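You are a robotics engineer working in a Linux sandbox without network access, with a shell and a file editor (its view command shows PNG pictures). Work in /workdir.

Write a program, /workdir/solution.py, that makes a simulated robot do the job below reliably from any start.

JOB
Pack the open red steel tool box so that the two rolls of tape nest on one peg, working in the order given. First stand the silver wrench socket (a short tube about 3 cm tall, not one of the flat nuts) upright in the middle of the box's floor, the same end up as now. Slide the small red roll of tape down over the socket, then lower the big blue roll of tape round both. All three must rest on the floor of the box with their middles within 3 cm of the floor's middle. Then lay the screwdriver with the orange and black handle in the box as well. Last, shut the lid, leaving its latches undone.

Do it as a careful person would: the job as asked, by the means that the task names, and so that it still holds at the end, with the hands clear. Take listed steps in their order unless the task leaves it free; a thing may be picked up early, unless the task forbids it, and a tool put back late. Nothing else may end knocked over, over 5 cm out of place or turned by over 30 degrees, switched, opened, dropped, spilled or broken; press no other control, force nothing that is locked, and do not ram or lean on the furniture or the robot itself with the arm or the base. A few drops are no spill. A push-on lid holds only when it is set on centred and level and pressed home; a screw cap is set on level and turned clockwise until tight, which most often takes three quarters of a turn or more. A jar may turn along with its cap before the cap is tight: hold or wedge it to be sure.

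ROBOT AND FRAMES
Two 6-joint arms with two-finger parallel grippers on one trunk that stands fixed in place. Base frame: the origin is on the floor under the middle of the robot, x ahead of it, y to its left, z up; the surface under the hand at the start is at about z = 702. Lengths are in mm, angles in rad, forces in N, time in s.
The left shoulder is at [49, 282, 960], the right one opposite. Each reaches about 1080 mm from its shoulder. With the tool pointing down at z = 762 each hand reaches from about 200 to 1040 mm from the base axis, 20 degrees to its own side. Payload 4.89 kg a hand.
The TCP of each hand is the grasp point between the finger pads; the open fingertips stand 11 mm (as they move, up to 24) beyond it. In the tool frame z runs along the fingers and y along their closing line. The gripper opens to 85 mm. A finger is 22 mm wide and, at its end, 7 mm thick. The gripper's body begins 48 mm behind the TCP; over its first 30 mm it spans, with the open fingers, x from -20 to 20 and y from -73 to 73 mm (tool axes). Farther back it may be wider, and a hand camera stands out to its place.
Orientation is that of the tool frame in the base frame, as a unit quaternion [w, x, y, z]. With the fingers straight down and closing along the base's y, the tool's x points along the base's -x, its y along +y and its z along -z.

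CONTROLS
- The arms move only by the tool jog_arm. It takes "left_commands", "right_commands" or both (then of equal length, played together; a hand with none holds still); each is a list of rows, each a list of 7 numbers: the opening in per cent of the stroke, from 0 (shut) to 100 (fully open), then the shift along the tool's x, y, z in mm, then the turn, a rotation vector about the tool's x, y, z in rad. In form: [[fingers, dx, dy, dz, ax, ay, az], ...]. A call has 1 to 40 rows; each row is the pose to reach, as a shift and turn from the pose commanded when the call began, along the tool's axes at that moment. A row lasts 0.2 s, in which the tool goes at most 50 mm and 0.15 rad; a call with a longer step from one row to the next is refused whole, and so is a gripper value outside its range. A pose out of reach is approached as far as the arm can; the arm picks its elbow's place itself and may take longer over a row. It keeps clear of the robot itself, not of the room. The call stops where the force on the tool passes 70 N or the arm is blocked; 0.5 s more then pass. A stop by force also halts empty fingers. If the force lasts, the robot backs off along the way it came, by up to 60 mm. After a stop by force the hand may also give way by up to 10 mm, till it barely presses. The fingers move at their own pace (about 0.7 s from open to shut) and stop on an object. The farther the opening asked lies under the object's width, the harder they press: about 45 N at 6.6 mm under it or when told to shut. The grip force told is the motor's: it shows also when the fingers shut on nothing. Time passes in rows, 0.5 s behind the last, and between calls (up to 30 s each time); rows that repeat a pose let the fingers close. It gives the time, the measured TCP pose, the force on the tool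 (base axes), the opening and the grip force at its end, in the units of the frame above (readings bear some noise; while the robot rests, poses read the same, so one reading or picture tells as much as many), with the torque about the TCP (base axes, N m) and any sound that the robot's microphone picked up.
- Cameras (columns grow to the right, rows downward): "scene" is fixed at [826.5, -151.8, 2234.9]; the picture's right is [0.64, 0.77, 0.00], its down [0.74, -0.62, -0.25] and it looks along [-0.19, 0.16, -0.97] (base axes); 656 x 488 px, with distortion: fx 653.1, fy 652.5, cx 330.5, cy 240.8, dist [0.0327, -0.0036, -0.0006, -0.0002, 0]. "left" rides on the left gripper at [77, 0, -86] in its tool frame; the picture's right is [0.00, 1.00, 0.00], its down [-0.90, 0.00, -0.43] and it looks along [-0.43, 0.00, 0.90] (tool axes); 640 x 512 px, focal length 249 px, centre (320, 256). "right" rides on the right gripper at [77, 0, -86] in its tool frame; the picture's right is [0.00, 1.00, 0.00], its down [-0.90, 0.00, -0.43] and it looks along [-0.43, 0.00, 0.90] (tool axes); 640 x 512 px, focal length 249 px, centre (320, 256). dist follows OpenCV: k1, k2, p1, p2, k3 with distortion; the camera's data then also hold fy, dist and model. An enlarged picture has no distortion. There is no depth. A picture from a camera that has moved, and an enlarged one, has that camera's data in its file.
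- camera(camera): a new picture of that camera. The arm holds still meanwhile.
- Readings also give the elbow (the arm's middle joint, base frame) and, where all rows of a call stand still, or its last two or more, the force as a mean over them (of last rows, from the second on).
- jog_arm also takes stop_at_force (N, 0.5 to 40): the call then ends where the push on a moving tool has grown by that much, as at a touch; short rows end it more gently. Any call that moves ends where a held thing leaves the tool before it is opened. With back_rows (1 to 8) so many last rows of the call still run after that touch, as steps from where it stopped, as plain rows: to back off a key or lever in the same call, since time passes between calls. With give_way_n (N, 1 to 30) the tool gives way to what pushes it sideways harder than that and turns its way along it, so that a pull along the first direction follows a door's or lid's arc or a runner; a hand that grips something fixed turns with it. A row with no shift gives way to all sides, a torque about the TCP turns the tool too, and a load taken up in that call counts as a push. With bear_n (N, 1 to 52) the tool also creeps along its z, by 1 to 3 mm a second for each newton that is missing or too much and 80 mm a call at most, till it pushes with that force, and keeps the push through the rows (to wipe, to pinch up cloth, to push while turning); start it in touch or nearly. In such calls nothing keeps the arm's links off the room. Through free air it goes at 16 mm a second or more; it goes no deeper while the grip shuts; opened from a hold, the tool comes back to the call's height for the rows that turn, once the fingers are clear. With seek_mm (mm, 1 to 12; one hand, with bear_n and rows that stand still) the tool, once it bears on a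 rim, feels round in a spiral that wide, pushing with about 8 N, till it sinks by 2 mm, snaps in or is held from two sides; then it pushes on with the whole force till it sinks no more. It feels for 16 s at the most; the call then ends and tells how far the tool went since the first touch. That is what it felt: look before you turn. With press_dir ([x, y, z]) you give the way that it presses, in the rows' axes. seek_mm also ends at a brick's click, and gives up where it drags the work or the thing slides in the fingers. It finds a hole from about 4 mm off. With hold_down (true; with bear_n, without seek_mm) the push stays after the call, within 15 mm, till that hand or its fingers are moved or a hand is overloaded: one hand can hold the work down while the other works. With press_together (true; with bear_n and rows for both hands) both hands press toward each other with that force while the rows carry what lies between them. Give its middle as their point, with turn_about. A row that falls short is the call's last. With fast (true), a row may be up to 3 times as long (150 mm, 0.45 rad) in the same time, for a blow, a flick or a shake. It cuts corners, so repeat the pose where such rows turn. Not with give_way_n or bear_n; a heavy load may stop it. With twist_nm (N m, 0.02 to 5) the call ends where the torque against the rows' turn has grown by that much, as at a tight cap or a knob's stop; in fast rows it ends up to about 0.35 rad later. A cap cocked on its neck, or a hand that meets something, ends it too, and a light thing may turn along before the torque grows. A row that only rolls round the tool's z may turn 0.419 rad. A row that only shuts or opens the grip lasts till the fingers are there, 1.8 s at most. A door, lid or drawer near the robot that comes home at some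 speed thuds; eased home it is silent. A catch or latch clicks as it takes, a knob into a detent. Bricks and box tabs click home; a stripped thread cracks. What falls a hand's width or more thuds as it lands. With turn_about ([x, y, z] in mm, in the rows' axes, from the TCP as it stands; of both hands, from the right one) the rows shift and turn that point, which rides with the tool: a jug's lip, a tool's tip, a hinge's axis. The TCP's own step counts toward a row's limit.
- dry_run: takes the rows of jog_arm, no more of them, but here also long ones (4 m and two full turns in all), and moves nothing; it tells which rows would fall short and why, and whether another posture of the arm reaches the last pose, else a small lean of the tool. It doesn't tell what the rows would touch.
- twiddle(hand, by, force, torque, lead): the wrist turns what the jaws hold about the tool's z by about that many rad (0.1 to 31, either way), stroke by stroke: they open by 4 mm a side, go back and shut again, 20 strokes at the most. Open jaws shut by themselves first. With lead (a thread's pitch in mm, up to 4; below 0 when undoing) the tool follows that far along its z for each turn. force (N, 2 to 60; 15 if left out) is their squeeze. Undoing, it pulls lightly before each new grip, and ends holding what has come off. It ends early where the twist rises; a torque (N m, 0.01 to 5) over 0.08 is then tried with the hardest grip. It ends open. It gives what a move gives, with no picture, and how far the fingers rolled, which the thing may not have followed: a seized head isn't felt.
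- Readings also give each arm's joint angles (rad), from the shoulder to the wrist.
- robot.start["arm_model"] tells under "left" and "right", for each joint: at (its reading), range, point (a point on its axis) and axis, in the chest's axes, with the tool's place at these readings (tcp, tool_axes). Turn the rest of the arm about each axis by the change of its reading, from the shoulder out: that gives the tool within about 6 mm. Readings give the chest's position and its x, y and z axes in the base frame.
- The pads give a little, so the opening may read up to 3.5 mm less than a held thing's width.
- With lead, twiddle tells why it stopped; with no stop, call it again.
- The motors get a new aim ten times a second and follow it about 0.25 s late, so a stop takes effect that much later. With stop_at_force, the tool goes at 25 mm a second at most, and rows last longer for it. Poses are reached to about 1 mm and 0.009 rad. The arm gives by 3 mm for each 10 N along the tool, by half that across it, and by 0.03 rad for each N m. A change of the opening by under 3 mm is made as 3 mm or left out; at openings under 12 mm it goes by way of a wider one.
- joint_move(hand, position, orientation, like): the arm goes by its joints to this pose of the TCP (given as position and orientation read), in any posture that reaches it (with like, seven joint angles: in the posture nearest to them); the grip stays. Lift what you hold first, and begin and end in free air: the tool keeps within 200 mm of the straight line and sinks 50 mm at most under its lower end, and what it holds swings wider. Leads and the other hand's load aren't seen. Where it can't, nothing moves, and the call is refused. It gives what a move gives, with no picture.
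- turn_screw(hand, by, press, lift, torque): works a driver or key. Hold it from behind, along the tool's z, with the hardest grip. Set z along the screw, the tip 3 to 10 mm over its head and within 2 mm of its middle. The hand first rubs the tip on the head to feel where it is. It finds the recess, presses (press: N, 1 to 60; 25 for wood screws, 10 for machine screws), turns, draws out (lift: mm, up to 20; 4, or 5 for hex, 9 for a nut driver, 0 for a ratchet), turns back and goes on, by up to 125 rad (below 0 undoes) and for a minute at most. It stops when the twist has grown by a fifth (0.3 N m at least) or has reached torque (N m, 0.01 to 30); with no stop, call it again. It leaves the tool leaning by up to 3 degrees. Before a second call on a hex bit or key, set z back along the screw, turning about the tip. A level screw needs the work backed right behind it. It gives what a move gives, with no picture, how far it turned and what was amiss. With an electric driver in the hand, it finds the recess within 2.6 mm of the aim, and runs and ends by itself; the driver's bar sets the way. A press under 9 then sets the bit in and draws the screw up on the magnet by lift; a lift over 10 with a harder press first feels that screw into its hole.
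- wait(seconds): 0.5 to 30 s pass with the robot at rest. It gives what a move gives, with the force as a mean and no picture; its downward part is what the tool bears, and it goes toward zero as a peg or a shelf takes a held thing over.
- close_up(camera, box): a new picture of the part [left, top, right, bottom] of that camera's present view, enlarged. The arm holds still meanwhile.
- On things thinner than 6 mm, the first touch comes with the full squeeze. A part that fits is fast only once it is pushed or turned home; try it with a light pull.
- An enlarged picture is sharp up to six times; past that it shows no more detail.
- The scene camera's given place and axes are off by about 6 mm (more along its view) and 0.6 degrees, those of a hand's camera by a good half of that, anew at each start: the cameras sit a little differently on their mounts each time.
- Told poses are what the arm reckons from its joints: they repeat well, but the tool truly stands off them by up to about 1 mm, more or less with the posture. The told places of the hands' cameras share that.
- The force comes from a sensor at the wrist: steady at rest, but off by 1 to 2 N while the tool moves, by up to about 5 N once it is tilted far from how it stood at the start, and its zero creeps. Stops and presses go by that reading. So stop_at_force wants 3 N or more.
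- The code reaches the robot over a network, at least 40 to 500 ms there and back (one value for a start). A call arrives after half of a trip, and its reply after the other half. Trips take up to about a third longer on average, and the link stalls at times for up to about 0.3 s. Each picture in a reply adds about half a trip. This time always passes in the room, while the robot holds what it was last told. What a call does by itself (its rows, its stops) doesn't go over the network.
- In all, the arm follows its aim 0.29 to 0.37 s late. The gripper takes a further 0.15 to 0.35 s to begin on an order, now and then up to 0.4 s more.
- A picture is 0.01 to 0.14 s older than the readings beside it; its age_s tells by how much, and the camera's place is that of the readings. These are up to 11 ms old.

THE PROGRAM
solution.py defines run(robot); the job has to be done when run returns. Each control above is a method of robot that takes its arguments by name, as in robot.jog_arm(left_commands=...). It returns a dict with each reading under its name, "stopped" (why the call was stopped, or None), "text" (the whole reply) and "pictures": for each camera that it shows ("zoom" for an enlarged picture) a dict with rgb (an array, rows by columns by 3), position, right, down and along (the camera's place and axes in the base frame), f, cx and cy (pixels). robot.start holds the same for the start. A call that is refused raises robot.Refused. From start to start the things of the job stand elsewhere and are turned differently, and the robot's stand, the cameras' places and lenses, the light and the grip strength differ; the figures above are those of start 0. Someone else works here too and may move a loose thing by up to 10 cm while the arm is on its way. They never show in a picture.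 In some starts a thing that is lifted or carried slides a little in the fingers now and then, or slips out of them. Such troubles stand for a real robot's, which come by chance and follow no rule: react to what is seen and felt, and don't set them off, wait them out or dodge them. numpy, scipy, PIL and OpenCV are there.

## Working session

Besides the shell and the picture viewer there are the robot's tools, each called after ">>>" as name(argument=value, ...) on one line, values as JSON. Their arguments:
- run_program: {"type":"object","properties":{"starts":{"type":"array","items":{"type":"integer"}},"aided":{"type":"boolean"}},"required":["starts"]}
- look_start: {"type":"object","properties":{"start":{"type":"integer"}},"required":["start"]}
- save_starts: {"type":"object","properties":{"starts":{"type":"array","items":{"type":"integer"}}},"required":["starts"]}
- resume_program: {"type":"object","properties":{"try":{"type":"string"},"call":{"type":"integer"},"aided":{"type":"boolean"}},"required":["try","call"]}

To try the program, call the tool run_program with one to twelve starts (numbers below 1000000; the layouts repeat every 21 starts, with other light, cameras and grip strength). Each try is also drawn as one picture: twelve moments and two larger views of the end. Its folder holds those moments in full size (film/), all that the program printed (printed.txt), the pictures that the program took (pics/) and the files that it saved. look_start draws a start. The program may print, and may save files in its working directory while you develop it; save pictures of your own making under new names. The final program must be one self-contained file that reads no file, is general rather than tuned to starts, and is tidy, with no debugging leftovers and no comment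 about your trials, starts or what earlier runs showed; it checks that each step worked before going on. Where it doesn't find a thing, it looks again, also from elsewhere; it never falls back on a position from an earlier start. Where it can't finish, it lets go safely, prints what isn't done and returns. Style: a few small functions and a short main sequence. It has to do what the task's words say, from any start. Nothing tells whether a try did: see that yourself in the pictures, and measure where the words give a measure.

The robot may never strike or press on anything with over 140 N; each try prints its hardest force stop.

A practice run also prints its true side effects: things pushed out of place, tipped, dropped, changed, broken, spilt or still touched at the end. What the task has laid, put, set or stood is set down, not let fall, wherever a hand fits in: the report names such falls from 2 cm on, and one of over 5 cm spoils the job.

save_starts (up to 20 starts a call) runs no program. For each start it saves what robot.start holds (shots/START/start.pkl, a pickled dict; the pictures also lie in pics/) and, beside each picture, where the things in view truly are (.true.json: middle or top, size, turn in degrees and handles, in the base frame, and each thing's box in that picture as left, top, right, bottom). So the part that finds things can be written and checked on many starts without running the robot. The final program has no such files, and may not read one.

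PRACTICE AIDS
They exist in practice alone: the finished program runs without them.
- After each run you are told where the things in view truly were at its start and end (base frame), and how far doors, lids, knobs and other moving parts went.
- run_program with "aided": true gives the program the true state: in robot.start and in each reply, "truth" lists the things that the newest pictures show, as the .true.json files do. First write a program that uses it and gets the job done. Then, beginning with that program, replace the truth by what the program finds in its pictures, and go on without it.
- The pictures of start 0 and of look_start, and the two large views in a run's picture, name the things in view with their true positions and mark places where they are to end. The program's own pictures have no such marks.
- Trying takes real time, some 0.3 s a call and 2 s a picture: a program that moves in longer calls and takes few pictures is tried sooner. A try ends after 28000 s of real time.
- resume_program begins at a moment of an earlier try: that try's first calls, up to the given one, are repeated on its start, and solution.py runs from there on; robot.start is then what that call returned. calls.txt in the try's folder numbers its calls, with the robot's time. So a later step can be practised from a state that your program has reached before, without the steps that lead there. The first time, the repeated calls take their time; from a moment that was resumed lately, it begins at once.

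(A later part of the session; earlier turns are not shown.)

```bash
cd /workdir/dev; cat p6_arms.py; cat harness.py rep.sh ed.py mk.sh
```

```text
# ---------------------------------------------------------------- moving and looking

class Arms:
    """The robot's two hands with their cameras: one works while the other is parked."""

    def __init__(self, robot):
        self.robot, self.reading = robot, robot.start
        self.hand, self.box, self.load = "left", None, None
        self.asked = dict.fromkeys(SIDE, STROKE)
        self.mounts = {}

    def pose(self):
        w, *xyz = self.reading[self.hand + "_orientation"]
        axes = Rotation.from_quat([*xyz, w]).as_matrix()
        return unwound(self.hand, as_pose(self.reading[self.hand + "_position"], axes))

    def gap(self):
        return self.reading[self.hand + "_finger_gap"]

    def jog(self, shifts, turns, **options):
        grip = np.full(len(shifts), 100 * self.asked[self.hand] / STROKE)
        rows = np.column_stack([grip, shifts, turns]).tolist()
        try:
            self.reading = self.robot.jog_arm(**{self.hand + "_commands": rows}, **options)
        except self.robot.Refused as refusal:
            raise Trouble(f"a move was refused: {refusal}") from refusal
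        if "left the tool" in (self.reading["stopped"] or ""):
            self.load = None
            raise Mishap("a thing slipped out of the fingers")
        return self.reading["stopped"]

    def follow(self, poses, step=45, **options):
        """Go straight from pose to pose; with stop_at_force, only until something is met."""
        path = interpolate([self.pose(), *(unwound(self.hand, pose) for pose in poses)], step, 0.14)
        for part in np.array_split([*path, path[-1]], 1 + len(path) // 38):
            here = self.pose()
            axes = tool_axes(here)
            turns = Rotation.from_matrix(axes.T @ tool_axes(part)).as_rotvec()
            stopped = self.jog((part - here)[:, :3] @ axes, turns, **options)
            if stopped and not options:
                raise Trouble(stopped)
            if stopped:
                return

    def feel(self, pose, step=5, force=8):
        """Go gently toward the pose; how far short of it the hand was stopped."""
        self.follow([pose], step, stop_at_force=force)
        return length((self.pose() - pose)[:3])

    def set_gap(self, gap):
        self.asked[self.hand] = float(np.clip(gap, 0, STROKE))
        self.jog(np.zeros((3, 3)), np.zeros((3, 3)))
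        return self.gap()

    def rise(self, height=CARRY_HEIGHT, step=30):
        if self.pose()[2] < BENCH + height - 5:
            self.follow([at_height(self.pose(), BENCH + height)], step)

    def travel(self, goal):
        """Go to a pose above the clutter: straight, round the box's lid or over it."""
        self.rise()
        start, goal = self.pose(), unwound(self.hand, goal)
        top = max(BENCH + LOOK_HEIGHT, start[2], goal[2])
        routes, slabs = [[], [at_height(start, goal[2])], [at_height(goal, start[2])]], []
        if self.box:
            slabs = self.box.slabs()
            for x, y in ((-150, 0), *product((0, 150), (-330, 330))):
                beside = self.box.point([x, y, CARRY_HEIGHT])
                routes.append([unwound(self.hand, np.r_[beside, goal[3:]])])
        routes.append([at_height(start, top), at_height(goal, top)])
        balls = gripper_balls(self.gap())
        balls = balls if self.load is None else np.vstack([balls, self.load])
        paths = [interpolate([start, *route, goal], 30, 0.2) for route in routes]
        rooms = [clearance(self.hand, path, balls, slabs, margin=0).min() for path in paths]
        if max(rooms) < -5:
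            raise Trouble(f"the {self.hand} hand finds no free way")
        self.follow([*routes[np.argmax(np.array(rooms) >= min(25, max(rooms) - 2))], goal])

    def park(self):
        if length(self.pose() - parking(self.hand)) > 5:
            self.travel(parking(self.hand))

    def use(self, hand):
        if hand != self.hand:
            self.park()
            self.hand = hand

    def picture(self, box=None):
        """The view of the working hand's camera, or of a part of it enlarged."""
        if box is None:
            picture = self.robot.camera(camera=self.hand)["pictures"][self.hand]
        else:
            picture = self.robot.close_up(camera=self.hand, box=box)["pictures"]["zoom"]
        return View.of(picture).corrected(self.mounts.get(self.hand, np.zeros(6)))

    def close_up(self, middle, radius):
        """A view that a circle on the bench fills."""
        pose, view = self.pose(), View.of(self.robot.start["pictures"][self.hand])
        axes = tool_axes(pose)
        view = replace(view, position=pose[:3] + axes @ CAMERA_PLACE, axes=axes @ CAMERA_AXES)
        circle = np.r_[middle[:2], BENCH] + radius * heading(np.arange(12) * np.pi / 6)
        pixels, size = view.project(circle), np.array(view.rgb.shape[1::-1])
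        corners = np.clip(pixels.min(0), 0, size - 40), np.clip(pixels.max(0), 40, size)
        return self.picture(np.concatenate(corners).astype(int).tolist())

    def overview(self):
        self.park()
        return View.of(self.robot.camera(camera="scene")["pictures"]["scene"])

    def look(self, middle, *radii, hand=None):
        """Turn a hand round above the place; for each radius, four views from all sides."""
        self.use(hand or min(SIDE, key=lambda side: apart(vantage(side, middle), middle)
                             + 30 * (side != self.hand)))
        self.rise()
        self.set_gap(STROKE)
        pose, views = vantage(self.hand, middle), []
        for step in LOOK_TURNS if self.pose()[3] < pose[3] else -LOOK_TURNS:
            self.travel(pose + step)
            views.append([self.close_up(middle, radius) for radius in radii])
        return list(zip(*views))

    def calibrate(self, hand):
        """Find how the hand's camera sits, from turned, shifted and leaned views of the bench."""
        middle = np.array([480.0, -80.0, BENCH])
        views = [*self.look(middle, 260, hand=hand)[0]]
        for shift in ([90, 110, 20, 0, 0.25, 0], [-40, -110, 20, 0, 0, 0.25]):
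            self.travel(vantage(hand, middle) + shift)
            views.append(self.close_up(middle, 260))
        self.mounts[hand] = mount_error(views)


"""dev only: logs what the program sees and does"""
import sys,pickle,time,traceback,warnings,numpy as np
import core
from core import *
NAME={'socket':'socket','red tape':'insulating tape','blue tape':'masking tape','screwdriver':'cross screwdriver'}
LOG=[]; T={}; ME={}
def f(x):
    if isinstance(x,np.ndarray): return '['+' '.join(f'{v:.1f}' if abs(v)>7 or k<3 else f'{v:.2f}' for k,v in enumerate(x.ravel()[:6]))+']'
    if isinstance(x,(float,np.floating)): return f'{x:.2f}'
    if isinstance(x,core.Thing): return x.name
    if isinstance(x,core.Box): return f'Box({f(x.middle)} {np.degrees(x.yaw):.1f} {np.degrees(x.opening):.1f})'
    if isinstance(x,core.Move): return f'Move({x.thing.name} {x.hand} grip {f(x.grip)} rel {f(x.release)})'
    if isinstance(x,core.View): return 'V'
    if isinstance(x,(list,tuple)): return '('+' '.join(f(v) for v in x[:6])+')'
    if isinstance(x,(str,int,bool,np.bool_)) or x is None: return str(x)
    return '.'
def tr(th):
    t=T.get(NAME.get(th.name,'socket')); return f" TRUE {t['centre']} tilt {t['tilt']} yaw {t['yaw']}" if t else ''
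def hook(owner,name,show,keep=False):
    old=getattr(owner,name)
    def new(*a,**k):
        try: r=old(*a,**k)
        except Exception as e:
            if not getattr(e,'told',0): print(f'   !! {name}: {e!r} pose {f(ME["p"].pose())} gap {ME["p"].gap()} t={ME["p"].reading["time"]}'); e.told=1
            raise
        s=show(a,r)
        if s is not None: print(f'{ME["p"].reading["time"]:6.0f} #{ME["n"]} {name} {s}')
        if keep and len(LOG)<160: LOG.append(dict(tag=name,args=a[1:] if isinstance(owner,type) else a,result=r,truth=dict(T),time=ME['p'].reading['time']))
        return r
    setattr(owner,name,new)
import json,os,random
PLAN=[]; DETAIL=os.path.exists('/workdir/dev/detail') and 'blue tape'
def snap(p):
    p.picture(); return f"{f(p.pose())} gap {p.gap()} F {p.reading[p.hand+'_force']} "+' '.join(f"{T[n]['centre']}/{T[n]['tilt']}" for n in ('masking tape','insulating tape','socket'))
def chaos(k):
    """dev only: open the fingers at a planned moment of a carry"""
    p=ME['p']
    if p.load is None: ME['loaded']=0; return False
    ME['loaded']=ME.get('loaded',0)+1
    for item in PLAN:
        if item[0]==ME.get('thing') and item[1]==ME['loaded']:
            PLAN.remove(item); key=p.hand+'_commands'; rows=k[key]
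            at=random.randrange(len(rows)//3,len(rows)); rows=[list(r) for r in (rows+[rows[-1]]*4)[:at+4]]
            for r in rows[at:]: r[0]=min(100,(p.gap()+7)/.852)
            k[key]=rows; k.pop('stop_at_force',None); print('   CHAOS',item,at); return True
    return False
class Spy:
    def __init__(s,r): s.r=r; s.start=r.start; s.Refused=r.Refused; s.note(r.start)
    def note(s,r):
        for t in r.get('truth',[]):
            if 'top' in t or t['name']!='red tool box': T[t['name']]=t
    def __getattr__(s,n):
        def call(**k):
            drop=n=='jog_arm' and chaos(k)
            r=getattr(s.r,n)(**k); s.note(r); ME['n']+=1
            if drop: r=dict(r,stopped='forced: the held thing left the tool')
            if r.get('stopped') and 'as much as was asked' not in r['stopped']: print('   STOP',r['stopped'][:150])
            for l in r['text'].split('\n'):
                if 'heard' in l and 'nothing' not in l: print('   SOUND',l[:80],r.get('time'))
            return r
        return call
def install(robot):
    sys.stdout=open('out.txt','w',buffering=1); ME['n']=0
    warnings.showwarning=lambda m,c,fn,ln,*a: print('   WARN',m,ln)
    P=core.Packer; old=P.__init__
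    def init(s,r): ME['p']=s; old(s,r)
    P.__init__=init
    hook(core,'find',lambda a,r:f'{len(a[0])}v {f(a[1])} {f(r)}{tr(a[1])}',True)
    hook(core,'still_there',lambda a,r:f'{r}{tr(a[1])}',True)
    hook(core,'find_box',lambda a,r:f(r)); hook(core,'mount_error',lambda a,r:f(r*[1,1,1,57,57,57]))
    hook(core,'best_move',lambda a,r:f(r)); hook(core,'plan_lid',lambda a,r:f(r[0])+f(r[1][-1]))
    hook(P,'look',lambda a,r:f'{a[0].hand} {f(a[1][:2])} {a[2:]}',True)
    hook(P,'refit_box',lambda a,r:f(r)+' '+f(a[0].box)+str(T.get('red tool box',{}).get('top','')))
    hook(P,'feel',lambda a,r:f'short {r:.1f} at {f(a[0].pose()[:3])} F {a[0].reading[a[0].hand+"_force"]}' if r>1.6 else None)
    hook(P,'take',lambda a,r:f'gap {a[0].gap()} force {a[0].reading[a[0].hand+"_grip_force"]}')
    for n in ('count_packed','lid_is_shut'): hook(P,n,lambda a,r:str(r))
    for n in ('approach','set_down','set_gap'): hook(P,n,lambda a,r,n=n:snap(a[0]) if DETAIL and ME.get('thing')==DETAIL and a[0].pose()[2]<800 else None)
    for n in ('put','lower_lid','travel','follow','locate','let_go'): hook(P,n,lambda a,r:None)
    for n in EXTRA:
        if hasattr(core,n): hook(core,n,lambda a,r:f(r)+tr(core.SOCKET),True)
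    carry=P.carry
    def noted(s,m): ME['thing']=m.thing.name; return carry(s,m)
    P.carry=noted
    if os.path.exists('/workdir/dev/chaos.json'):
        for names,stages in json.load(open('/workdir/dev/chaos.json')): PLAN.append((random.choice(names),random.choice(stages)))
        print('PLAN',PLAN)
    return Spy(robot)
EXTRA=['socket_stance','find_socket','mouth_yaw']
def run(robot,main=None):
    t0=time.process_time(); spy=install(robot)
    try: (main or core.run)(spy)
    except BaseException: traceback.print_exc(file=sys.stdout); raise
    finally:
        print('cpu',round(time.process_time()-t0),'calls',ME['n']); pickle.dump(LOG,open('log.pkl','wb'))
for d in /workdir/runs/$1_start*; do echo "== ${d##*start} $(tail -1 $d/out.txt)"; grep -E "!!|CHAOS|socket_stance (lying|inv)|STOP|done|WARN|Error|SOUND" $d/out.txt | grep -v "held thing left" | cut -c1-140 | head -${2:-10}; done
def sub(fn,a,b):
    s=open(fn).read(); assert s.count(a)==1,(fn,a,s.count(a)); open(fn,'w').write(s.replace(a,b))
def between(fn,a,b,new):
    s=open(fn).read(); i=s.index(a); j=s.index(b,i) if b else len(s); open(fn,'w').write(s[:i]+new+s[j:])
cd /workdir/dev; cat p[0-8]_*.py > core.py
```

```bash
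cd /workdir/dev; cat p2_plan.py p4_view.py
```

```text
# ---------------------------------------------------------------- the things and how to hold them

@dataclass(frozen=True)
class Thing:
    """A thing stands at a spot [x, y, z of its foot, yaw] and is gripped across its y."""
    name: str
    radius: float
    height: float
    width: float            # between the pads
    opening: float          # of the fingers on their way in
    grip_height: float      # of the gripped point
    grip_depth: float       # from that point to the fingertips
    seen_at: float          # the height at which its looks are matched
    extent: float           # the radius of what is matched
    grip_offset: float = 0  # of the gripped point from the middle
    core: tuple = ()        # inner and outer radius of a roll's card core

    def balls(self, spots):
        """Middles and radii of balls that cover the thing at these spots."""
        along = np.linspace(-34, 152, 11) if self is DRIVER else np.zeros(1)
        middles = spots[..., None, :3] + along[:, None] * heading(spots[..., 3:])
        return middles + self.height / 2 * UP, np.where(along < 40, self.radius, 5)


SOCKET = Thing("socket", 11.5, 28, 22, 46, 15, 10, 14, 24)
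LYING_SOCKET = replace(SOCKET, height=22, grip_height=11, grip_depth=7)
RED_TAPE = Thing("red tape", 31, 19, 62, 82, 11, 7, 19, 26, core=(17.2, 20.4))
BLUE_TAPE = Thing("blue tape", 56, 25, 18, 40, 13, 9, 25, 46, grip_offset=47, core=(38, 41))
DRIVER = Thing("screwdriver", 17, 31, 32, 52, 16, 12, 22, 60)
THINGS = SOCKET, RED_TAPE, BLUE_TAPE, DRIVER


@dataclass
class Move:
    """One hand takes a thing from a spot to a target, by these two poses."""
    thing: Thing
    hand: str
    spot: np.ndarray
    target: np.ndarray
    grip: np.ndarray
    release: np.ndarray


def grip_poses(thing, spots, lean, flip):
    """The hand's poses that hold the thing at these spots."""
    yaw = spots[..., 3:]
    poses = np.concatenate([spots[..., :3], yaw + flip, 0 * yaw, 0 * yaw + lean], -1)
    corner = abs(np.sin(lean)) * (4 if thing.grip_offset else 11)
    poses[..., :3] += thing.grip_offset * heading(yaw[..., 0] + np.pi / 2)
    poses[..., :3] += (thing.grip_height + corner) * UP
    poses[..., :3] -= (fingertip(thing.width) - thing.grip_depth) * tool_axes(poses)[..., 2]
    return poses


def any_way_round(position, count=24, yaw=0):
    yaws = yaw + np.linspace(0, 2 * np.pi, count, endpoint=False)
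    return np.column_stack([np.tile(position[:3], (count, 1)), yaws])


def driver_targets(box, ring):
    """The spots on the box's floor where the screwdriver lies farthest from walls and rolls."""
    spots = np.array([[*box.point([x, side * y, BOX_FLOOR]), box.yaw + yaw] for x, y, side, yaw
                      in product(range(-70, 71, 10), (100, 110, 120), (-1, 1), np.arange(36) / 5.73)])
    middles, radii = DRIVER.balls(spots)
    to_wall = ([BOX_DEPTH / 2, BOX_LENGTH / 2] - abs(box.local(middles)[..., :2])).min(-1) - 2
    room = (np.minimum(to_wall, apart(middles, ring) - BLUE_TAPE.radius) - radii).min(-1)
    return spots[np.argsort(-room)[:40]]


def level_ways(thing, spot, targets, cost=0):
    """Ways (cost, spots, grips, targets, releases) to move the thing without tipping it."""
    spots = any_way_round(spot, {DRIVER: 1, LYING_SOCKET: 4}.get(thing, 24), spot[3])
    for lean, flip in product(sorted(np.linspace(-0.6, 0.6, 13), key=abs), (0, np.pi)):
        yield (cost + abs(lean) * (40 if thing is BLUE_TAPE else 15),
               spots, grip_poses(thing, spots, lean, flip),
               targets, grip_poses(thing, targets, lean, flip))


def tipping_ways(spot, lying, targets):
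    """Ways to tip the socket by a quarter turn; a lying one comes up with the end at its yaw.

    The pads reach as far over it as their corners can while they stay off the bench.
    """
    def poses(spots, lean, other_lean, other_middle):
        poses = np.column_stack([spots, 0 * spots[:, 3], 0 * spots[:, 3] + lean])
        height, other_height = 2.5 + 11 * abs(np.sin([lean, other_lean]))
        poses[:, :3] += (other_height - other_middle) * np.sign(lean) * heading(spots[:, 3])
        poses[:, :3] += height * UP - fingertip(SOCKET.width) * tool_axes(poses)[..., 2]
        return poses

    now, then = (10.5, 14) if lying else (14, 10.5)
    for before, after, flip in ((0.96, -0.61, 0), (-0.61, 0.96, np.pi)):
        spots = spot[None] + [0, 0, 0, flip] if lying else any_way_round(spot)
        yield (0, spots, poses(spots, before, after, then),
               targets, poses(targets, after, before, now))


def merit(hand, poses, balls, box, clutter):
    """How good it is to come straight down to the poses; -inf where the arm cannot.

    Room counts most while it is scarce, and a wrist near its middle is a little better.
    """
    shaft = np.linspace(poses, at_height(poses, BENCH + CARRY_HEIGHT), 3)
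    far_out = balls if box.holds(poses[0]) else balls[balls[:, 2] < -200]
    room = np.minimum(clearance(hand, shaft, balls, box.slabs()).min(0),
                      clearance(hand, poses, far_out, box.surroundings()))
    room = np.where(room > -4, np.minimum(room, clutter.room(poses, balls)), -np.inf)
    roll = abs(wrap(poses[..., 3] - wrist_place(hand, poses)[1]))
    return np.minimum(room, 10) + 0.15 * np.minimum(room, 30) - 0.4 * roll


def distrust(hand, poses, failed):
    """The cost of poses that are like those at which this hand or the other has failed."""
    cost, axes = 0, tool_axes(poses)
    for which, pose in failed:
        alike = (abs((axes * tool_axes(pose)).sum(-2)) > 0.96).all(-1) & (apart(poses, pose) < 15)
        cost += 15 * alike + 5 * (hand == which) * (apart(poses, pose) < 60)
    return cost


def best_move(thing, ways, box, source, goal, failed):
    """The best of the ways for either hand; source and goal are the clutter at their ends."""
    balls, best, move = gripper_balls(thing.opening), -np.inf, None
    for (cost, spots, grips, targets, releases), hand in product(ways, SIDE):
        if best > 29 - cost:
            break
        take = merit(hand, grips, balls, box, source) - distrust(hand, grips, failed)
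        give = merit(hand, releases, balls, box, goal) - distrust(hand, releases, failed)
        i, j = take.argmax(), give.argmax()
        if take[i] + give[j] - cost > best:
            best = take[i] + give[j] - cost
            move = Move(thing, hand, spots[i], targets[j], grips[i], releases[j])
    if move is None:
        raise Trouble(f"no hand can move the {thing.name} as it must")
    return move


def lid_path(box, edge, slant, lead, flip):
    """Hand poses that come from above, straddle the lid's edge and all but shut it.

    The fingers come at the point edge from the side slant (0 is the front), and at first
    leaned by lead toward the lid's outside.  Once the lid has tipped onto the lower pad,
    its edge stays on one spot of it, so that the box is not dragged.
    """
    inward, poses = heading(slant), []
    last = np.arcsin(19 / -edge[0])
    for share in np.linspace(0, 1, 25):
        hinge, axes = box.lid(box.opening + share * (last - box.opening))
        lean = lead + share * (0.7 - lead)
        along = inward * np.cos(lean) - UP * np.sin(lean)
        across = inward * np.sin(lean) + UP * np.cos(lean)
        point = (edge + along * np.interp(share, [0, 0.3, 0.9, 1], [21, 6, 6, -2.4])
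                 + across * np.interp(share, [0, 0.3], [11, LID_GAP / 2]))
        tool = np.column_stack([np.cross(across, along), across, along]) @ turn(flip * UP)
        poses.append(as_pose(hinge + axes @ point, axes @ tool))
    before = shifted(poses[0], -65 * tool_axes(poses[0])[:, 2])
    return np.array([at_height(before, max(before[2], BENCH + LOOK_HEIGHT)), before, *poses])


def plan_lid(box, clutter):
    """The hand, its poses and the way out from under the edge that shut the lid best."""
    holds = [((-LID_REACH, y, 0), 0.0, 0) for y in (0, -50, 50)]
    holds += [((-205, -side * BOX_LENGTH / 2, 0), side * slant, 8)
              for side, slant in product((-1, 1), (1.0, np.pi / 2))]
    balls, plans = gripper_balls(LID_GAP), []
    for hand, (edge, slant, cost), lead, flip in product(SIDE, holds, (0, -0.2, -0.4), (0, np.pi)):
        poses = lid_path(box, np.array(edge), slant, lead, flip)
        way_out = -18 * box.axes @ heading(slant) - 8 * UP
        room = min(clearance(hand, poses, balls, []).min(),
                   clearance(hand, poses[:2], balls, box.slabs()).min() + 10)
        beside = clutter.room(shifted(poses[-1], way_out), balls[balls[:, 2] < -20])
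        if room > 5:
            score = min(room, 20) + min(beside, 40) - cost - 10 * abs(lead)
            plans.append((score, hand, poses, way_out))
    if not plans:
        raise Trouble("no hand reaches the lid")
    return max(plans, key=first)[1:]


# ---------------------------------------------------------------- pictures

@dataclass(eq=False)
class View:
    """A picture with its camera; the columns of axes are its right, down and along."""
    rgb: np.ndarray
    position: np.ndarray
    axes: np.ndarray
    lens: np.ndarray
    radial: tuple = (0, 0)

    @classmethod
    def of(cls, picture):
        axes = np.column_stack([picture[key] for key in ("right", "down", "along")])
        lens = [picture["f"], picture.get("fy", picture["f"]), picture["cx"], picture["cy"]]
        return cls(picture["rgb"], np.array(picture["position"]), axes, np.array(lens),
                   tuple(picture.get("dist", (0, 0))[:2]))

    def corrected(self, mount):
        """The view from a camera that is shifted and turned on its mount."""
        return replace(self, position=self.position + self.axes @ mount[:3],
                       axes=self.axes @ turn(mount[3:6]))

    def project(self, points):
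        local = (points - self.position) @ self.axes
        flat = local[..., :2] / np.maximum(local[..., 2:], 1e-3)
        square = np.minimum((flat ** 2).sum(-1, keepdims=True), 2)
        flat = flat * (1 + self.radial[0] * square + self.radial[1] * square ** 2)
        return flat * self.lens[:2] + self.lens[2:] - 0.5

    def ground(self, pixels, z):
        """The points at the height z that these pixels show."""
        flat = (pixels + 0.5 - self.lens[2:]) / self.lens[:2]
        flat = flat / (1 + self.radial[0] * (flat ** 2).sum(-1, keepdims=True))
        rays = flat @ self.axes[:, :2].T + self.axes[:, 2]
        return self.position + rays * (z - self.position[2]) / rays[..., 2:]

    def sample(self, points, image=None):
        """The image's values at points (at least two leading axes); NaN outside the picture."""
        image = np.float32(self.rgb if image is None else image)
        pixels = np.float32(self.project(points))
        values = cv2.remap(image, pixels.reshape(-1, pixels.shape[-2], 2), None, cv2.INTER_LINEAR,
                           borderValue=[np.nan] * 4)
        return values.reshape(pixels.shape[:-1] + image.shape[2:])


def level_grid(middle, reach, cell):
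    """Points of a level square round the middle, indexed by x and then by y."""
    steps = cell * np.arange(-round(reach / cell), round(reach / cell) + 1)
    return middle + np.stack(np.meshgrid(steps, steps, [0], indexing="ij"), -1)[:, :, 0]


def bench_marks(view):
    """Places and descriptors of the marks on the bench, found as it looks from above."""
    middle = view.ground(np.array(view.rgb.shape[1::-1]) / 2, BENCH)
    cell = 0.8 * length(middle - view.position) / view.lens[0]
    grid = level_grid(middle, 300 * cell, cell)
    grey = view.sample(grid).mean(-1)
    seen = np.uint8(ndimage.binary_erosion(np.isfinite(grey), iterations=8))
    grey = cv2.createCLAHE(3).apply(np.uint8(np.nan_to_num(grey, nan=128)))
    marks, descriptors = cv2.SIFT_create(2500, contrastThreshold=0.02).detectAndCompute(grey, seen)
    places = [grid[0, 0] + cell * np.array([v - 0.25, u - 0.25, 0]) for u, v in (m.pt for m in marks)]
    return np.array(places), descriptors


def mount_error(views):
    """The camera's shift and turn on its mount that make the views agree about the bench."""
    pairs = []
    for (one, (a, looks_a)), (two, (b, looks_b)) in combinations(
            [(view, bench_marks(view)) for view in views], 2):
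        if min(len(a), len(b)) > 2:
            best = [(m.queryIdx, m.trainIdx)
                    for m, n in cv2.BFMatcher().knnMatch(looks_a, looks_b, 2)
                    if m.distance < 0.8 * n.distance and length(a[m.queryIdx] - b[m.trainIdx]) < 35]
            i, j = np.array(best, int).reshape(-1, 2).T
            pairs.append((one, one.project(a[i]), two, two.project(b[j])))
    mount, spread = np.zeros(6), np.array([3, 3, 5, 0.006, 0.006, 0.006])

    def misfit(mount):
        gaps = [one.corrected(mount).ground(p, BENCH) - two.corrected(mount).ground(q, BENCH)
                for one, p, two, q in pairs]
        return np.concatenate([mount / spread, *(gap[:, :2].ravel() for gap in gaps)])

    for scale in (4, 1.5, 0.7):
        mount = optimize.least_squares(misfit, mount, loss="cauchy", f_scale=scale, x_scale=spread).x
    return mount
```

```bash
cd /workdir/dev; cat p5_find.py; cat exp1.py; ls /workdir/runs | tail -30; cat /workdir/solution.py
```

```text
# ---------------------------------------------------------------- finding things

def blur(image, sigma):
    return cv2.GaussianBlur(image, (0, 0), sigma)


def shades(rgb):
    """Measures of colour whose differences hardly depend on the light."""
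    r, g, b = np.moveaxis(np.log(np.float32(rgb) + 8), -1, 0)
    return {"red": r - g, "blue": b - r, "orange": np.minimum(r - g, g - b), "light": r + g}


def standing_out(view, views, grid, floor):
    """Where (0 to 1) the view shows something else than the others see on the floor behind."""
    behind = view.ground(view.project(grid), floor)
    own, gaps = np.log(view.sample(behind) + 8), []
    for other in views:
        if other is not view:
            gap = own - np.log(other.sample(behind) + 8)
            coded = np.uint8(np.clip(128 + 200 * np.nan_to_num(gap[::4, ::4]), 0, 255))
            light = cv2.resize(cv2.medianBlur(coded, 19), gap.shape[1::-1]) / 200 - 0.64
            gaps.append(np.nan_to_num(blur(length(gap - light), 1), nan=1))
    return np.minimum(np.sort(gaps, 0)[1] / 0.2, 1) + 0 * own[..., 0]


def from_above(views, thing, grid):
    """Maps of the shades that tell the thing; the socket, a mirror, looks odd in every view."""
    if thing is SOCKET:
        floor = grid[0, 0, 2] - thing.seen_at
        stack = np.ma.masked_invalid([standing_out(view, views, grid, floor) for view in views])
        return {"odd": stack.mean(0).filled(1)}
    return shades(np.ma.masked_invalid([view.sample(grid) for view in views]).mean(0).filled(100))


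def pattern(thing, x, y, cell):
    """What the thing shows from above: (shade, one region, another, their usual contrast)."""
    def band(value, low, high):
        return np.clip(np.minimum(value - low, high - value) / cell + 0.5, 0, 1)

    radius, sector = np.hypot(x, y), np.floor(np.arctan2(y, x) * 4 / np.pi) % 8
    if thing is SOCKET:
        disc, ring = band(radius, -1, 10.5), band(radius, 17, 23)
        return [("odd", disc, ring * (sector == k), 0.8) for k in range(8)]
    if thing is DRIVER:
        black, tests = band(x, -33, 28) * band(y, -13, 13), []
        for low, high, half in ((-49, -33, 15), (28, 51, 12)):
            orange = band(x, low, high) * band(y, -half, half)
            round_it = band(x, low - 6, high + 6) * band(y, -half - 6, half + 6) - orange
            tests += [("orange", orange, round_it, 0.3), ("light", orange, black, 1.5),
                      ("red", orange, black, 0.5)]
        return tests
    inner, outer = thing.core
    core, tape = band(radius, inner, outer), band(radius, outer, outer + 4)
    quarters = [sector // 2 == k for k in range(4)]
    return [("light", core, tape, 0.5),
            *((thing.name.split()[0], tape * part, core * part, 0.6) for part in quarters)]


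def matches(views, thing, middle, reach, cell, yaws=(0,), count=1):
    """For each yaw the best few spots near the middle, each with a score (about 1 at best)."""
    grid = level_grid(middle + thing.seen_at * UP, reach + 1.5 * thing.extent, cell)
    maps = from_above(views, thing, grid)
    for yaw in yaws:
        x, y, _ = np.moveaxis(level_grid(0, thing.extent, cell) @ turn(yaw * UP), -1, 0)
        tests = [cv2.filter2D(maps[shade], -1, one / one.sum() - other / other.sum()) / usual
                 for shade, one, other, usual in pattern(thing, x, y, cell)]
        score = (apart(grid, middle) <= reach) * np.exp(np.log(np.maximum(tests, 0.05)).mean(0))
        for _ in range(count):
            at = np.unravel_index(score.argmax(), score.shape)
            yield float(score[at]), np.r_[grid[at][:2], middle[2], yaw]
            score = score * (apart(grid, grid[at]) > 20)


def find(views, thing, middle, reach, rises=(0,)):
    """The score and the spot of the thing: first roughly, then finely in place and height."""
    def best(middle, rises, *search):
        return max((match for rise in rises
                    for match in matches(views, thing, middle[:3] + rise * UP, *search)), key=first)

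    turns = np.radians(np.arange(0, 360, 10) if thing is DRIVER else [0])
    score, spot = best(middle, rises, reach, 3 if thing is DRIVER else 1.5, turns)
    if thing is SOCKET:
        return best(spot, (0,), 4, 1)
    for step in (6, 2, 1):
        turns = spot[3] + np.radians([0, -0.7 * step, 0.7 * step] if thing is DRIVER else [0])
        score, spot = best(spot, (0, -step, step) if len(rises) > 1 else (0,), 6, 0.5, turns)
    return score, spot


def still_there(view, thing, spot):
    """Whether a single close view shows the thing at its spot; the socket shows by its edges."""
    if thing is not SOCKET:
        score, seen = find([view], thing, spot, 25)
        return score > 0.4 and apart(seen, spot) < (12 if thing is DRIVER else 5)
    grid = level_grid(spot[:3] + 16 * UP, 40, 0.7)
    tone = np.log(np.nan_to_num(view.sample(grid).mean(-1)) + 8)
    edges = abs(blur(tone, 1) - blur(tone, 3))
    return edges[apart(grid, spot) < 11].mean() > 0.03


def slopes(views, spot, height):
    """How the brightness slopes in each view, round a point at that height over the spot."""
    grid = level_grid(spot[:3] + height * UP, 21, 0.5)
    tones = [np.log(np.nan_to_num(view.sample(grid).mean(-1)) + 20) for view in views]
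    return np.array([np.dstack(np.gradient(blur(tone, 1))) for tone in tones])


def mean_over(image, region):
    """The image's mean in the region, wherever that lies wholly inside it."""
    margin = len(region) // 2
    return cv2.filter2D(np.float32(image), -1, region / region.sum())[margin:-margin, margin:-margin]


def ring_edges(slope, inner, outer):
    """How strong the edges are in each quarter of a ring."""
    offsets = level_grid(0, 16, 0.5)[..., :2]
    ring = (length(offsets) >= inner) & (length(offsets) < outer)
    edges = np.median(length(slope), 0) + 1e-4
    return np.array([mean_over(edges, ring & (offsets * signs >= 0).all(-1))
                     for signs in product((-1, 1), repeat=2)])


def uprightness(views, spot):
    """An upright socket shows a ring of edges round a plain middle."""
    slope = slopes(views, spot, 19)
    return 0.7 * (ring_edges(slope, 7, 10.5).min(0) / ring_edges(slope, 0, 6).mean(0)).max()


def socket_stance(views, spot, sure=1.1):
    """Upright, lying or inverted; inverted, it shows a thin circle round the drive's square."""
    slope = slopes(views, spot, SOCKET.height)
    beside = np.maximum(ring_edges(slope, 7, 8), ring_edges(slope, 11, 15)).mean(0)
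    scores = {"upright": uprightness(views, spot), "lying": sure,
              "inverted": (ring_edges(slope, 8.7, 9.9).min(0) / beside).max()}
    return max(scores, key=scores.get)


def mouth_yaw(views, spot):
    """Where a lying socket's mouth points: its slots run along it, its groove and foot across."""
    slope, offsets = slopes(views, spot, 19), level_grid(0, 16, 0.5)[..., :2]

    def fit(yaw):
        along, across = heading(np.array([yaw, yaw + np.pi / 2]))[:, :2]
        u, v = offsets @ along, abs(offsets @ across)
        crosswise = (abs(slope @ along) - abs(slope @ across)).mean(0)
        lines = ((abs(u + 3.2) < 0.8) | (abs(u + 13.5) < 1)) & (v < 6)
        slots = (abs(u - 6) < 7) & (v < 11)
        return (2 * mean_over(crosswise, lines) - 3 * mean_over(crosswise, slots)).max()

    return max(np.radians(np.arange(0, 360, 4)), key=fit)


def agreement(views, grid):
    """How alike (1 at best) the fine marks are that the views show at the grid's points."""
    tones = [np.log(view.sample(grid).mean(-1) + 8) for view in views]
    marks = [blur(tone, 0.8) - blur(tone, 2) for tone in tones]
    alike = [2 * blur(a * b, 3) / (blur(a * a + b * b, 3) + 1e-6)
             for a, b in combinations(marks, 2)]
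    return np.sort(np.nan_to_num(alike), 0)[-3:].mean(0)


def find_socket(views, middle, reach, but, fallen):
    """The score and the spot of the socket; other small things look as odd, so more is asked.

    It has to look upright, or if it may have fallen, very odd and with bare floor round it.
    """
    def judged(score, spot):
        grid = level_grid(spot[:3], 40, 1.25)
        lies = (fallen and score > 0.7
                and np.mean(agreement(views, grid)[apart(grid, spot) > 22] > 0.55) > 0.5)
        return score * max(uprightness(views, spot) / 2, lies), spot

    score, spot = max((judged(score, spot) for rise in (0, BOX_FLOOR) for score, spot
                       in matches(views, SOCKET, middle + rise * UP, reach, 1.5, count=8)
                       if all(apart(spot, place) > 20 for place in but)), key=first)
    return score, find(views, SOCKET, spot, 2)[1]


def relief(views, grid):
    """The height over the bench of what lies at the grid's points; NaN where it is not plain."""
    rises = np.arange(0, 150, 3)
    alike = np.array([agreement(views, grid + rise * UP) for rise in rises])
    return np.where(alike.max(0) > 0.55, rises[alike.argmax(0)], np.nan)


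class Clutter:
    """What stands round a spot, as the distance to anything higher than each of some levels."""
    LEVEL = 8

    def __init__(self, views, spot, thing=None, reach=150):
        self.spot, self.cell = spot, reach / 120
        self.grid = level_grid(np.r_[spot[:2], BENCH], reach, self.cell)
        heights = np.nan_to_num(relief(views, self.grid), nan=35)
        if thing:
            middles, radii = thing.balls(spot)
            outside = (apart(self.grid[..., None, :], middles) - radii).min(-1)
            low = heights < spot[2] - BENCH + thing.height + 10
            heights[outside < np.where(low, 12, 4)] = 0
        heights = ndimage.median_filter(heights, 7)
        distance = ndimage.distance_transform_edt
        self.distances = np.dstack([
            self.cell * (distance(heights <= level) - distance(heights > level))
            if heights.max() > level else np.full(heights.shape, 99)
            for level in np.arange(self.LEVEL, 160, self.LEVEL)])

    def room(self, poses, balls):
        """The least level room between the tool's balls and the clutter."""
        feet = carried(poses, balls) - 0.8 * balls[:, 3:] * UP
        cells = (feet - self.grid[0, 0]) / [self.cell, self.cell, self.LEVEL]
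        cells[..., 2] = np.maximum(cells[..., 2] - 1, 0)
        rooms = ndimage.map_coordinates(self.distances, np.moveaxis(cells, -1, 0), order=0, cval=99)
        return (rooms - balls[:, 3]).min(-1) + 4

    def free_places(self):
        """Places near the middle, those with the most room round them first."""
        places, rooms = (table[48:-48:24, 48:-48:24] for table in (self.grid, self.distances))
        order = np.argsort(-np.minimum(rooms[..., 0], 90), axis=None, kind="stable")
        return places.reshape(-1, 3)[order]


def fit_box(views, box, sigma, swing=False):
    """The score and the box whose outline, with its lid, best encloses the red in the views."""
    reds = [np.clip(shades(view.rgb)["red"], 0.1, 0.55) for view in views]
    edges = [red - blur(red, sigma) for red in reds]
    ends = (-BOX_LENGTH / 2, BOX_LENGTH / 2)
    body = np.array([*product((-BOX_DEPTH / 2, BOX_DEPTH / 2), ends, (0, BOX_RIM))])
    lid = np.array([*product((-LID_REACH, 0), ends, (0, LID_SKIRT))])

    def moved(by):
        return Box(box.middle + [*by[:2], 0], box.yaw + by[2] / 200,
                   box.opening + (by[3] / 200 if swing else 0))

    def misfit(by):
        tried, total = moved(by), 0
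        hinge, axes = tried.lid(tried.opening)
        for view, edge in zip(views, edges):
            inside = np.zeros(edge.shape, np.uint8)
            for corners in (tried.point(body), hinge + lid @ axes.T):
                pixels = np.int32(16 * np.clip(view.project(corners), -2e4, 2e4))
                cv2.fillConvexPoly(inside, cv2.convexHull(pixels), 1, shift=4)
            total -= np.vdot(inside, edge)
        return total / sigma / len(views)

    simplex = 2 * sigma * np.eye(4 + swing, 3 + swing, -1)
    fit = optimize.minimize(misfit, simplex[0], method="Nelder-Mead",
                            options=dict(initial_simplex=simplex, xatol=0.2, fatol=np.inf))
    return -fit.fun, moved(fit.x)


def find_box(views):
    """The score and the box at the first view's largest patch of red, turned as it fits best."""
    labels = ndimage.label(blur(shades(views[0].rgb)["red"], 3) > 0.5)[0]
    patch = labels == 1 + np.bincount(labels.ravel(), minlength=2)[1:].argmax()
    if patch.sum() < 3000:
        return 0, None
    middle = views[0].ground(np.argwhere(patch).mean(0)[::-1], BENCH + BOX_RIM) - BOX_RIM * UP
    fits = [fit_box(views, Box(middle - 50 * heading(yaw), yaw, 1.7), 15)
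            for yaw in np.arange(8) * np.pi / 4]
    return fit_box(views, max(fits, key=first)[1], 4, swing=True)


import harness,core
from core import *
from harness import T,f
def main(robot):
    p=Packer(robot); p.hand='left'
    p.picture()
    for k in range(40):
        p.set_gap(52); p.picture(); t=T['cross screwdriver']; yaw=np.radians(t['yaw'])
        spot=np.r_[np.array(t['centre'][:2])-53*heading(yaw)[:2],705,yaw]
        if k==0: home=spot
        grip=grip_poses(DRIVER,spot,0,0); back=grip_poses(DRIVER,home,0,0)
        p.follow([at_height(grip,max(p.pose()[2],820))]); p.feel(grip); p.set_gap(0); print(k,p.gap(),t['centre'],t['yaw'])
        try:
            p.rise(); p.follow([shifted(p.pose(),[-30,0,0]),at_height(back,882)]); p.feel(shifted(back,10*UP)); p.set_down(DRIVER,back)
        except Mishap: print('SLIP'); p.set_gap(52); p.rise(); p.robot.wait(seconds=2); p.picture(); return
016_start55
016_start56
016_start57
016_start58
017_start50
017_start56
017_start59
017_start60
017_start61
017_start62
018_start0
018_start1
018_start2
018_start3
018_start4
018_start5
019_start2
020_start2
021_start2
022_start1
023_start1
023_start2
023_start63
024_start10
024_start11
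024_start12
024_start6
024_start7
024_start9
025_start2
import sys; sys.path.insert(0,'/workdir/dev')
import harness,exp1
def run(robot): harness.run(robot,exp1.main)
```

```bash
cd /workdir/runs/025_start2; ls; tail -20 out.txt; cat report.txt 2>/dev/null | head -40; cd ../024_start11; grep -n "screwdriver" out.txt | cut -c1-220 | head -70
```

```text
calls.txt
film
film.png
log.pkl
out.txt
pics
printed.txt
solution.py
0 33.3 [689.0, 126.0, 720.0] 119.0
   STOP stopped in row 5 (left hand): the held thing left the tool; the commanded pose is now the measured one
   !! follow: Mishap('a thing slipped out of the fingers') pose [714.9 79.4 853.7 2.08 -0.01 0.01] gap 0.0 t=969.6
SLIP
cpu 0 calls 12
1:PLAN [('red tape', 3), ('blue tape', 2), ('screwdriver', 2)]
92:   497 #240 find 1v screwdriver (0.73 [252.5 -35.5 702.0 1.57]) TRUE [252.0, 16.0, 717.0] tilt 0 yaw 90.0
94:   518 #249 find 4v screwdriver (0.90 [250.5 -36.5 700.0 1.57]) TRUE [252.0, 16.0, 717.0] tilt 0 yaw 90.0
95:   518 #249 best_move Move(screwdriver left grip [250.5 -36.5 727.1 4.71 0.00 0.00] rel [781.6 299.1 732.1 6.78 0.00 0.00])
96:   538 #253 find 1v screwdriver (0.78 [250.5 -41.0 700.0 1.56]) TRUE [252.0, 16.0, 717.0] tilt 0 yaw 90.0
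99:   CHAOS ('screwdriver', 2) 12
110:   570 #271 find 4v screwdriver (0.79 [714.1 249.7 718.0 3.24]) TRUE [668.0, 242.0, 762.0] tilt 30 yaw -170.0
113:   589 #280 find 4v screwdriver (0.78 [713.6 250.2 719.0 3.29]) TRUE [668.0, 242.0, 762.0] tilt 30 yaw -170.0
114:   589 #280 best_move Move(screwdriver left grip [713.6 250.2 746.1 6.43 0.00 0.00] rel [781.4 298.8 732.1 6.79 0.00 0.00])
115:   608 #284 find 1v screwdriver (0.72 [731.6 241.2 719.0 -0.09]) TRUE [668.0, 242.0, 762.0] tilt 30 yaw -170.0
117:   !! take: Mishap('the screwdriver has been moved') pose [713.8 250.1 800.5 0.15 0.00 -0.00] gap 52.4 t=607.5
118:trying again: the screwdriver has been moved
126:   629 #299 find 4v screwdriver (0.80 [714.1 249.3 719.0 3.24]) TRUE [668.0, 242.0, 762.0] tilt 30 yaw -170.0
129:   648 #308 find 4v screwdriver (0.78 [713.6 249.8 719.0 3.29]) TRUE [668.0, 242.0, 762.0] tilt 30 yaw -170.0
130:   648 #308 best_move Move(screwdriver left grip [713.6 249.8 746.1 6.43 0.00 0.00] rel [781.5 298.4 732.1 6.78 0.00 0.00])
132:   !! take: Trouble('the screwdriver could not be gripped') pose [713.9 249.5 750.2 0.15 -0.01 0.00] gap 52.4 t=670.5
133:trying again: the screwdriver could not be gripped
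141:   692 #327 find 4v screwdriver (0.79 [713.9 249.6 720.0 3.24]) TRUE [667.0, 243.0, 762.0] tilt 31 yaw -170.0
144:   712 #336 find 4v screwdriver (0.77 [713.4 250.1 720.0 3.29]) TRUE [667.0, 243.0, 762.0] tilt 31 yaw -170.0
145:   712 #336 best_move Move(screwdriver right grip [710.2 249.6 749.9 3.29 0.00 0.30] rel [699.3 72.1 734.9 0.50 0.00 0.30])
149:   !! approach: Trouble('something is in the way of the screwdriver') pose [699.6 72.2 754.4 0.50 -0.00 0.30] gap 31.9 t=760.8
151:trying again: something is in the way of the screwdriver
159:   808 #368 find 4v screwdriver (0.80 [713.5 249.1 719.0 3.23]) TRUE [667.0, 243.0, 762.0] tilt 32 yaw -171.0
162:   828 #377 find 4v screwdriver (0.77 [713.5 249.6 719.0 3.28]) TRUE [667.0, 243.0, 762.0] tilt 32 yaw -171.0
163:   828 #377 best_move Move(screwdriver right grip [709.3 249.0 749.5 3.28 0.00 0.40] rel [719.3 306.3 735.5 4.17 0.00 0.40])
176:   902 #406 find 4v screwdriver (0.79 [715.1 247.4 720.0 3.23]) TRUE [668.0, 241.0, 762.0] tilt 31 yaw -170.0
179:   921 #415 find 4v screwdriver (0.77 [714.6 247.9 720.0 3.29]) TRUE [668.0, 241.0, 762.0] tilt 31 yaw -170.0
180:   921 #415 best_move Move(screwdriver right grip [711.3 247.4 749.9 3.29 0.00 0.30] rel [700.3 297.7 734.9 4.34 0.00 0.30])
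193:   993 #443 find 4v screwdriver (0.79 [715.1 246.0 720.0 3.26]) TRUE [669.0, 239.0, 762.0] tilt 31 yaw -169.0
196:  1012 #452 find 4v screwdriver (0.77 [714.6 247.0 720.0 3.30]) TRUE [669.0, 239.0, 762.0] tilt 31 yaw -169.0
197:  1012 #452 best_move Move(screwdriver left grip [717.8 247.5 749.9 6.45 0.00 0.30] rel [760.0 302.4 734.9 8.4 0.00 0.30])
201:   !! approach: Trouble('something is in the way of the screwdriver') pose [760.0 302.2 753.1 2.07 0.00 0.30] gap 31.9 t=1050.1
203:trying again: something is in the way of the screwdriver
211:  1090 #482 find 4v screwdriver (0.79 [714.2 244.7 721.0 3.24]) TRUE [668.0, 239.0, 762.0] tilt 31 yaw -170.0
214:  1109 #491 find 4v screwdriver (0.76 [713.7 245.7 720.0 3.29]) TRUE [668.0, 239.0, 762.0] tilt 31 yaw -170.0
215:  1109 #491 best_move Move(screwdriver right grip [710.4 245.2 749.9 3.29 0.00 0.30] rel [783.3 69.7 734.9 2.77 0.00 0.30])
219:   !! approach: Trouble('something is in the way of the screwdriver') pose [783.4 70.1 754.2 2.77 0.00 0.30] gap 31.9 t=1150.8
221:trying again: something is in the way of the screwdriver
229:  1194 #523 find 4v screwdriver (0.79 [713.5 245.2 714.0 3.26]) TRUE [667.0, 238.0, 762.0] tilt 32 yaw -170.0
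232:  1213 #532 find 4v screwdriver (0.76 [713.0 245.2 720.0 3.29]) TRUE [667.0, 238.0, 762.0] tilt 32 yaw -170.0
233:  1213 #532 best_move Move(screwdriver right grip [709.8 244.7 749.9 3.29 0.00 0.30] rel [689.7 79.6 734.9 5.91 0.00 0.30])
245:  1291 #560 find 4v screwdriver (0.84 [693.7 83.4 706.0 5.90]) TRUE [743.0, 62.0, 720.0] tilt 0 yaw -23.0
```

```bash
cd /workdir/runs/024_start11; sed -n 163,192p out.txt | cut -c1-200
```

```text
   828 #377 best_move Move(screwdriver right grip [709.3 249.0 749.5 3.28 0.00 0.40] rel [719.3 306.3 735.5 4.17 0.00 0.40])
   856 #382 feel short 3.1 at [708.6 249.4 752.5] F [0.8, 0.9, 6.5]
   858 #383 take gap 31.9 force 22.3
   !! travel: Trouble('the right hand finds no free way') pose [709.0 248.9 875.8 3.28 0.00 0.40] gap 31.9 t=860.2
   871 #388 feel short 12.8 at [709.3 248.6 755.3] F [2.1, 1.7, 1.0]
trying again: the right hand finds no free way
   902 #406 look left [739.0 189.6] (600, 190)
   902 #406 refit_box 124.34 Box([739.1 189.9 702.0] -1.2 100.6)[739.0, 189.0, 705.0]
   902 #406 find 4v socket (0.25 [703.1 177.9 705.0 0.00]) TRUE [741.0, 190.0, 719.0] tilt 0 yaw 68.0
   902 #406 find 4v red tape (0.99 [739.6 188.4 705.0 0.00]) TRUE [741.0, 188.0, 714.0] tilt 0 yaw 81.0
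   902 #406 socket_stance upright TRUE [741.0, 190.0, 719.0] tilt 0 yaw 68.0
   902 #406 find 4v red tape (0.99 [739.6 188.4 706.0 0.00]) TRUE [741.0, 188.0, 714.0] tilt 0 yaw 81.0
   902 #406 find 4v blue tape (1.49 [738.1 179.9 706.0 0.00]) TRUE [739.0, 180.0, 717.0] tilt 180 yaw -10.0
   902 #406 find 4v screwdriver (0.79 [715.1 247.4 720.0 3.23]) TRUE [668.0, 241.0, 762.0] tilt 31 yaw -170.0
   902 #406 count_packed 3
   921 #415 look left [715.1 247.4] (190,)
   921 #415 find 4v screwdriver (0.77 [714.6 247.9 720.0 3.29]) TRUE [668.0, 241.0, 762.0] tilt 31 yaw -170.0
   921 #415 best_move Move(screwdriver right grip [711.3 247.4 749.9 3.29 0.00 0.30] rel [700.3 297.7 734.9 4.34 0.00 0.30])
   949 #420 feel short 2.5 at [711.2 247.7 752.4] F [1.1, 0.8, 3.5]
   951 #421 take gap 31.9 force 21.9
   !! travel: Trouble('the right hand finds no free way') pose [711.8 247.8 877.2 3.29 0.00 0.30] gap 31.9 t=952.8
   963 #425 feel short 12.2 at [711.5 248.1 755.1] F [1.8, 0.9, 0.2]
trying again: the right hand finds no free way
   993 #443 look left [739.1 189.9] (600, 190)
   993 #443 refit_box 125.78 Box([739.1 190.0 702.0] -1.3 100.6)[739.0, 189.0, 705.0]
   993 #443 find 4v socket (0.27 [702.1 176.0 705.0 0.00]) TRUE [741.0, 190.0, 719.0] tilt 0 yaw 68.0
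   993 #443 find 4v red tape (0.99 [738.6 186.5 705.0 0.00]) TRUE [740.0, 187.0, 714.0] tilt 0 yaw 80.0
   993 #443 socket_stance upright TRUE [741.0, 190.0, 719.0] tilt 0 yaw 68.0
   993 #443 find 4v red tape (0.99 [738.6 186.5 706.0 0.00]) TRUE [740.0, 187.0, 714.0] tilt 0 yaw 80.0
   993 #443 find 4v blue tape (1.50 [736.6 179.0 706.0 0.00]) TRUE [738.0, 179.0, 717.0] tilt 180 yaw -12.0
```

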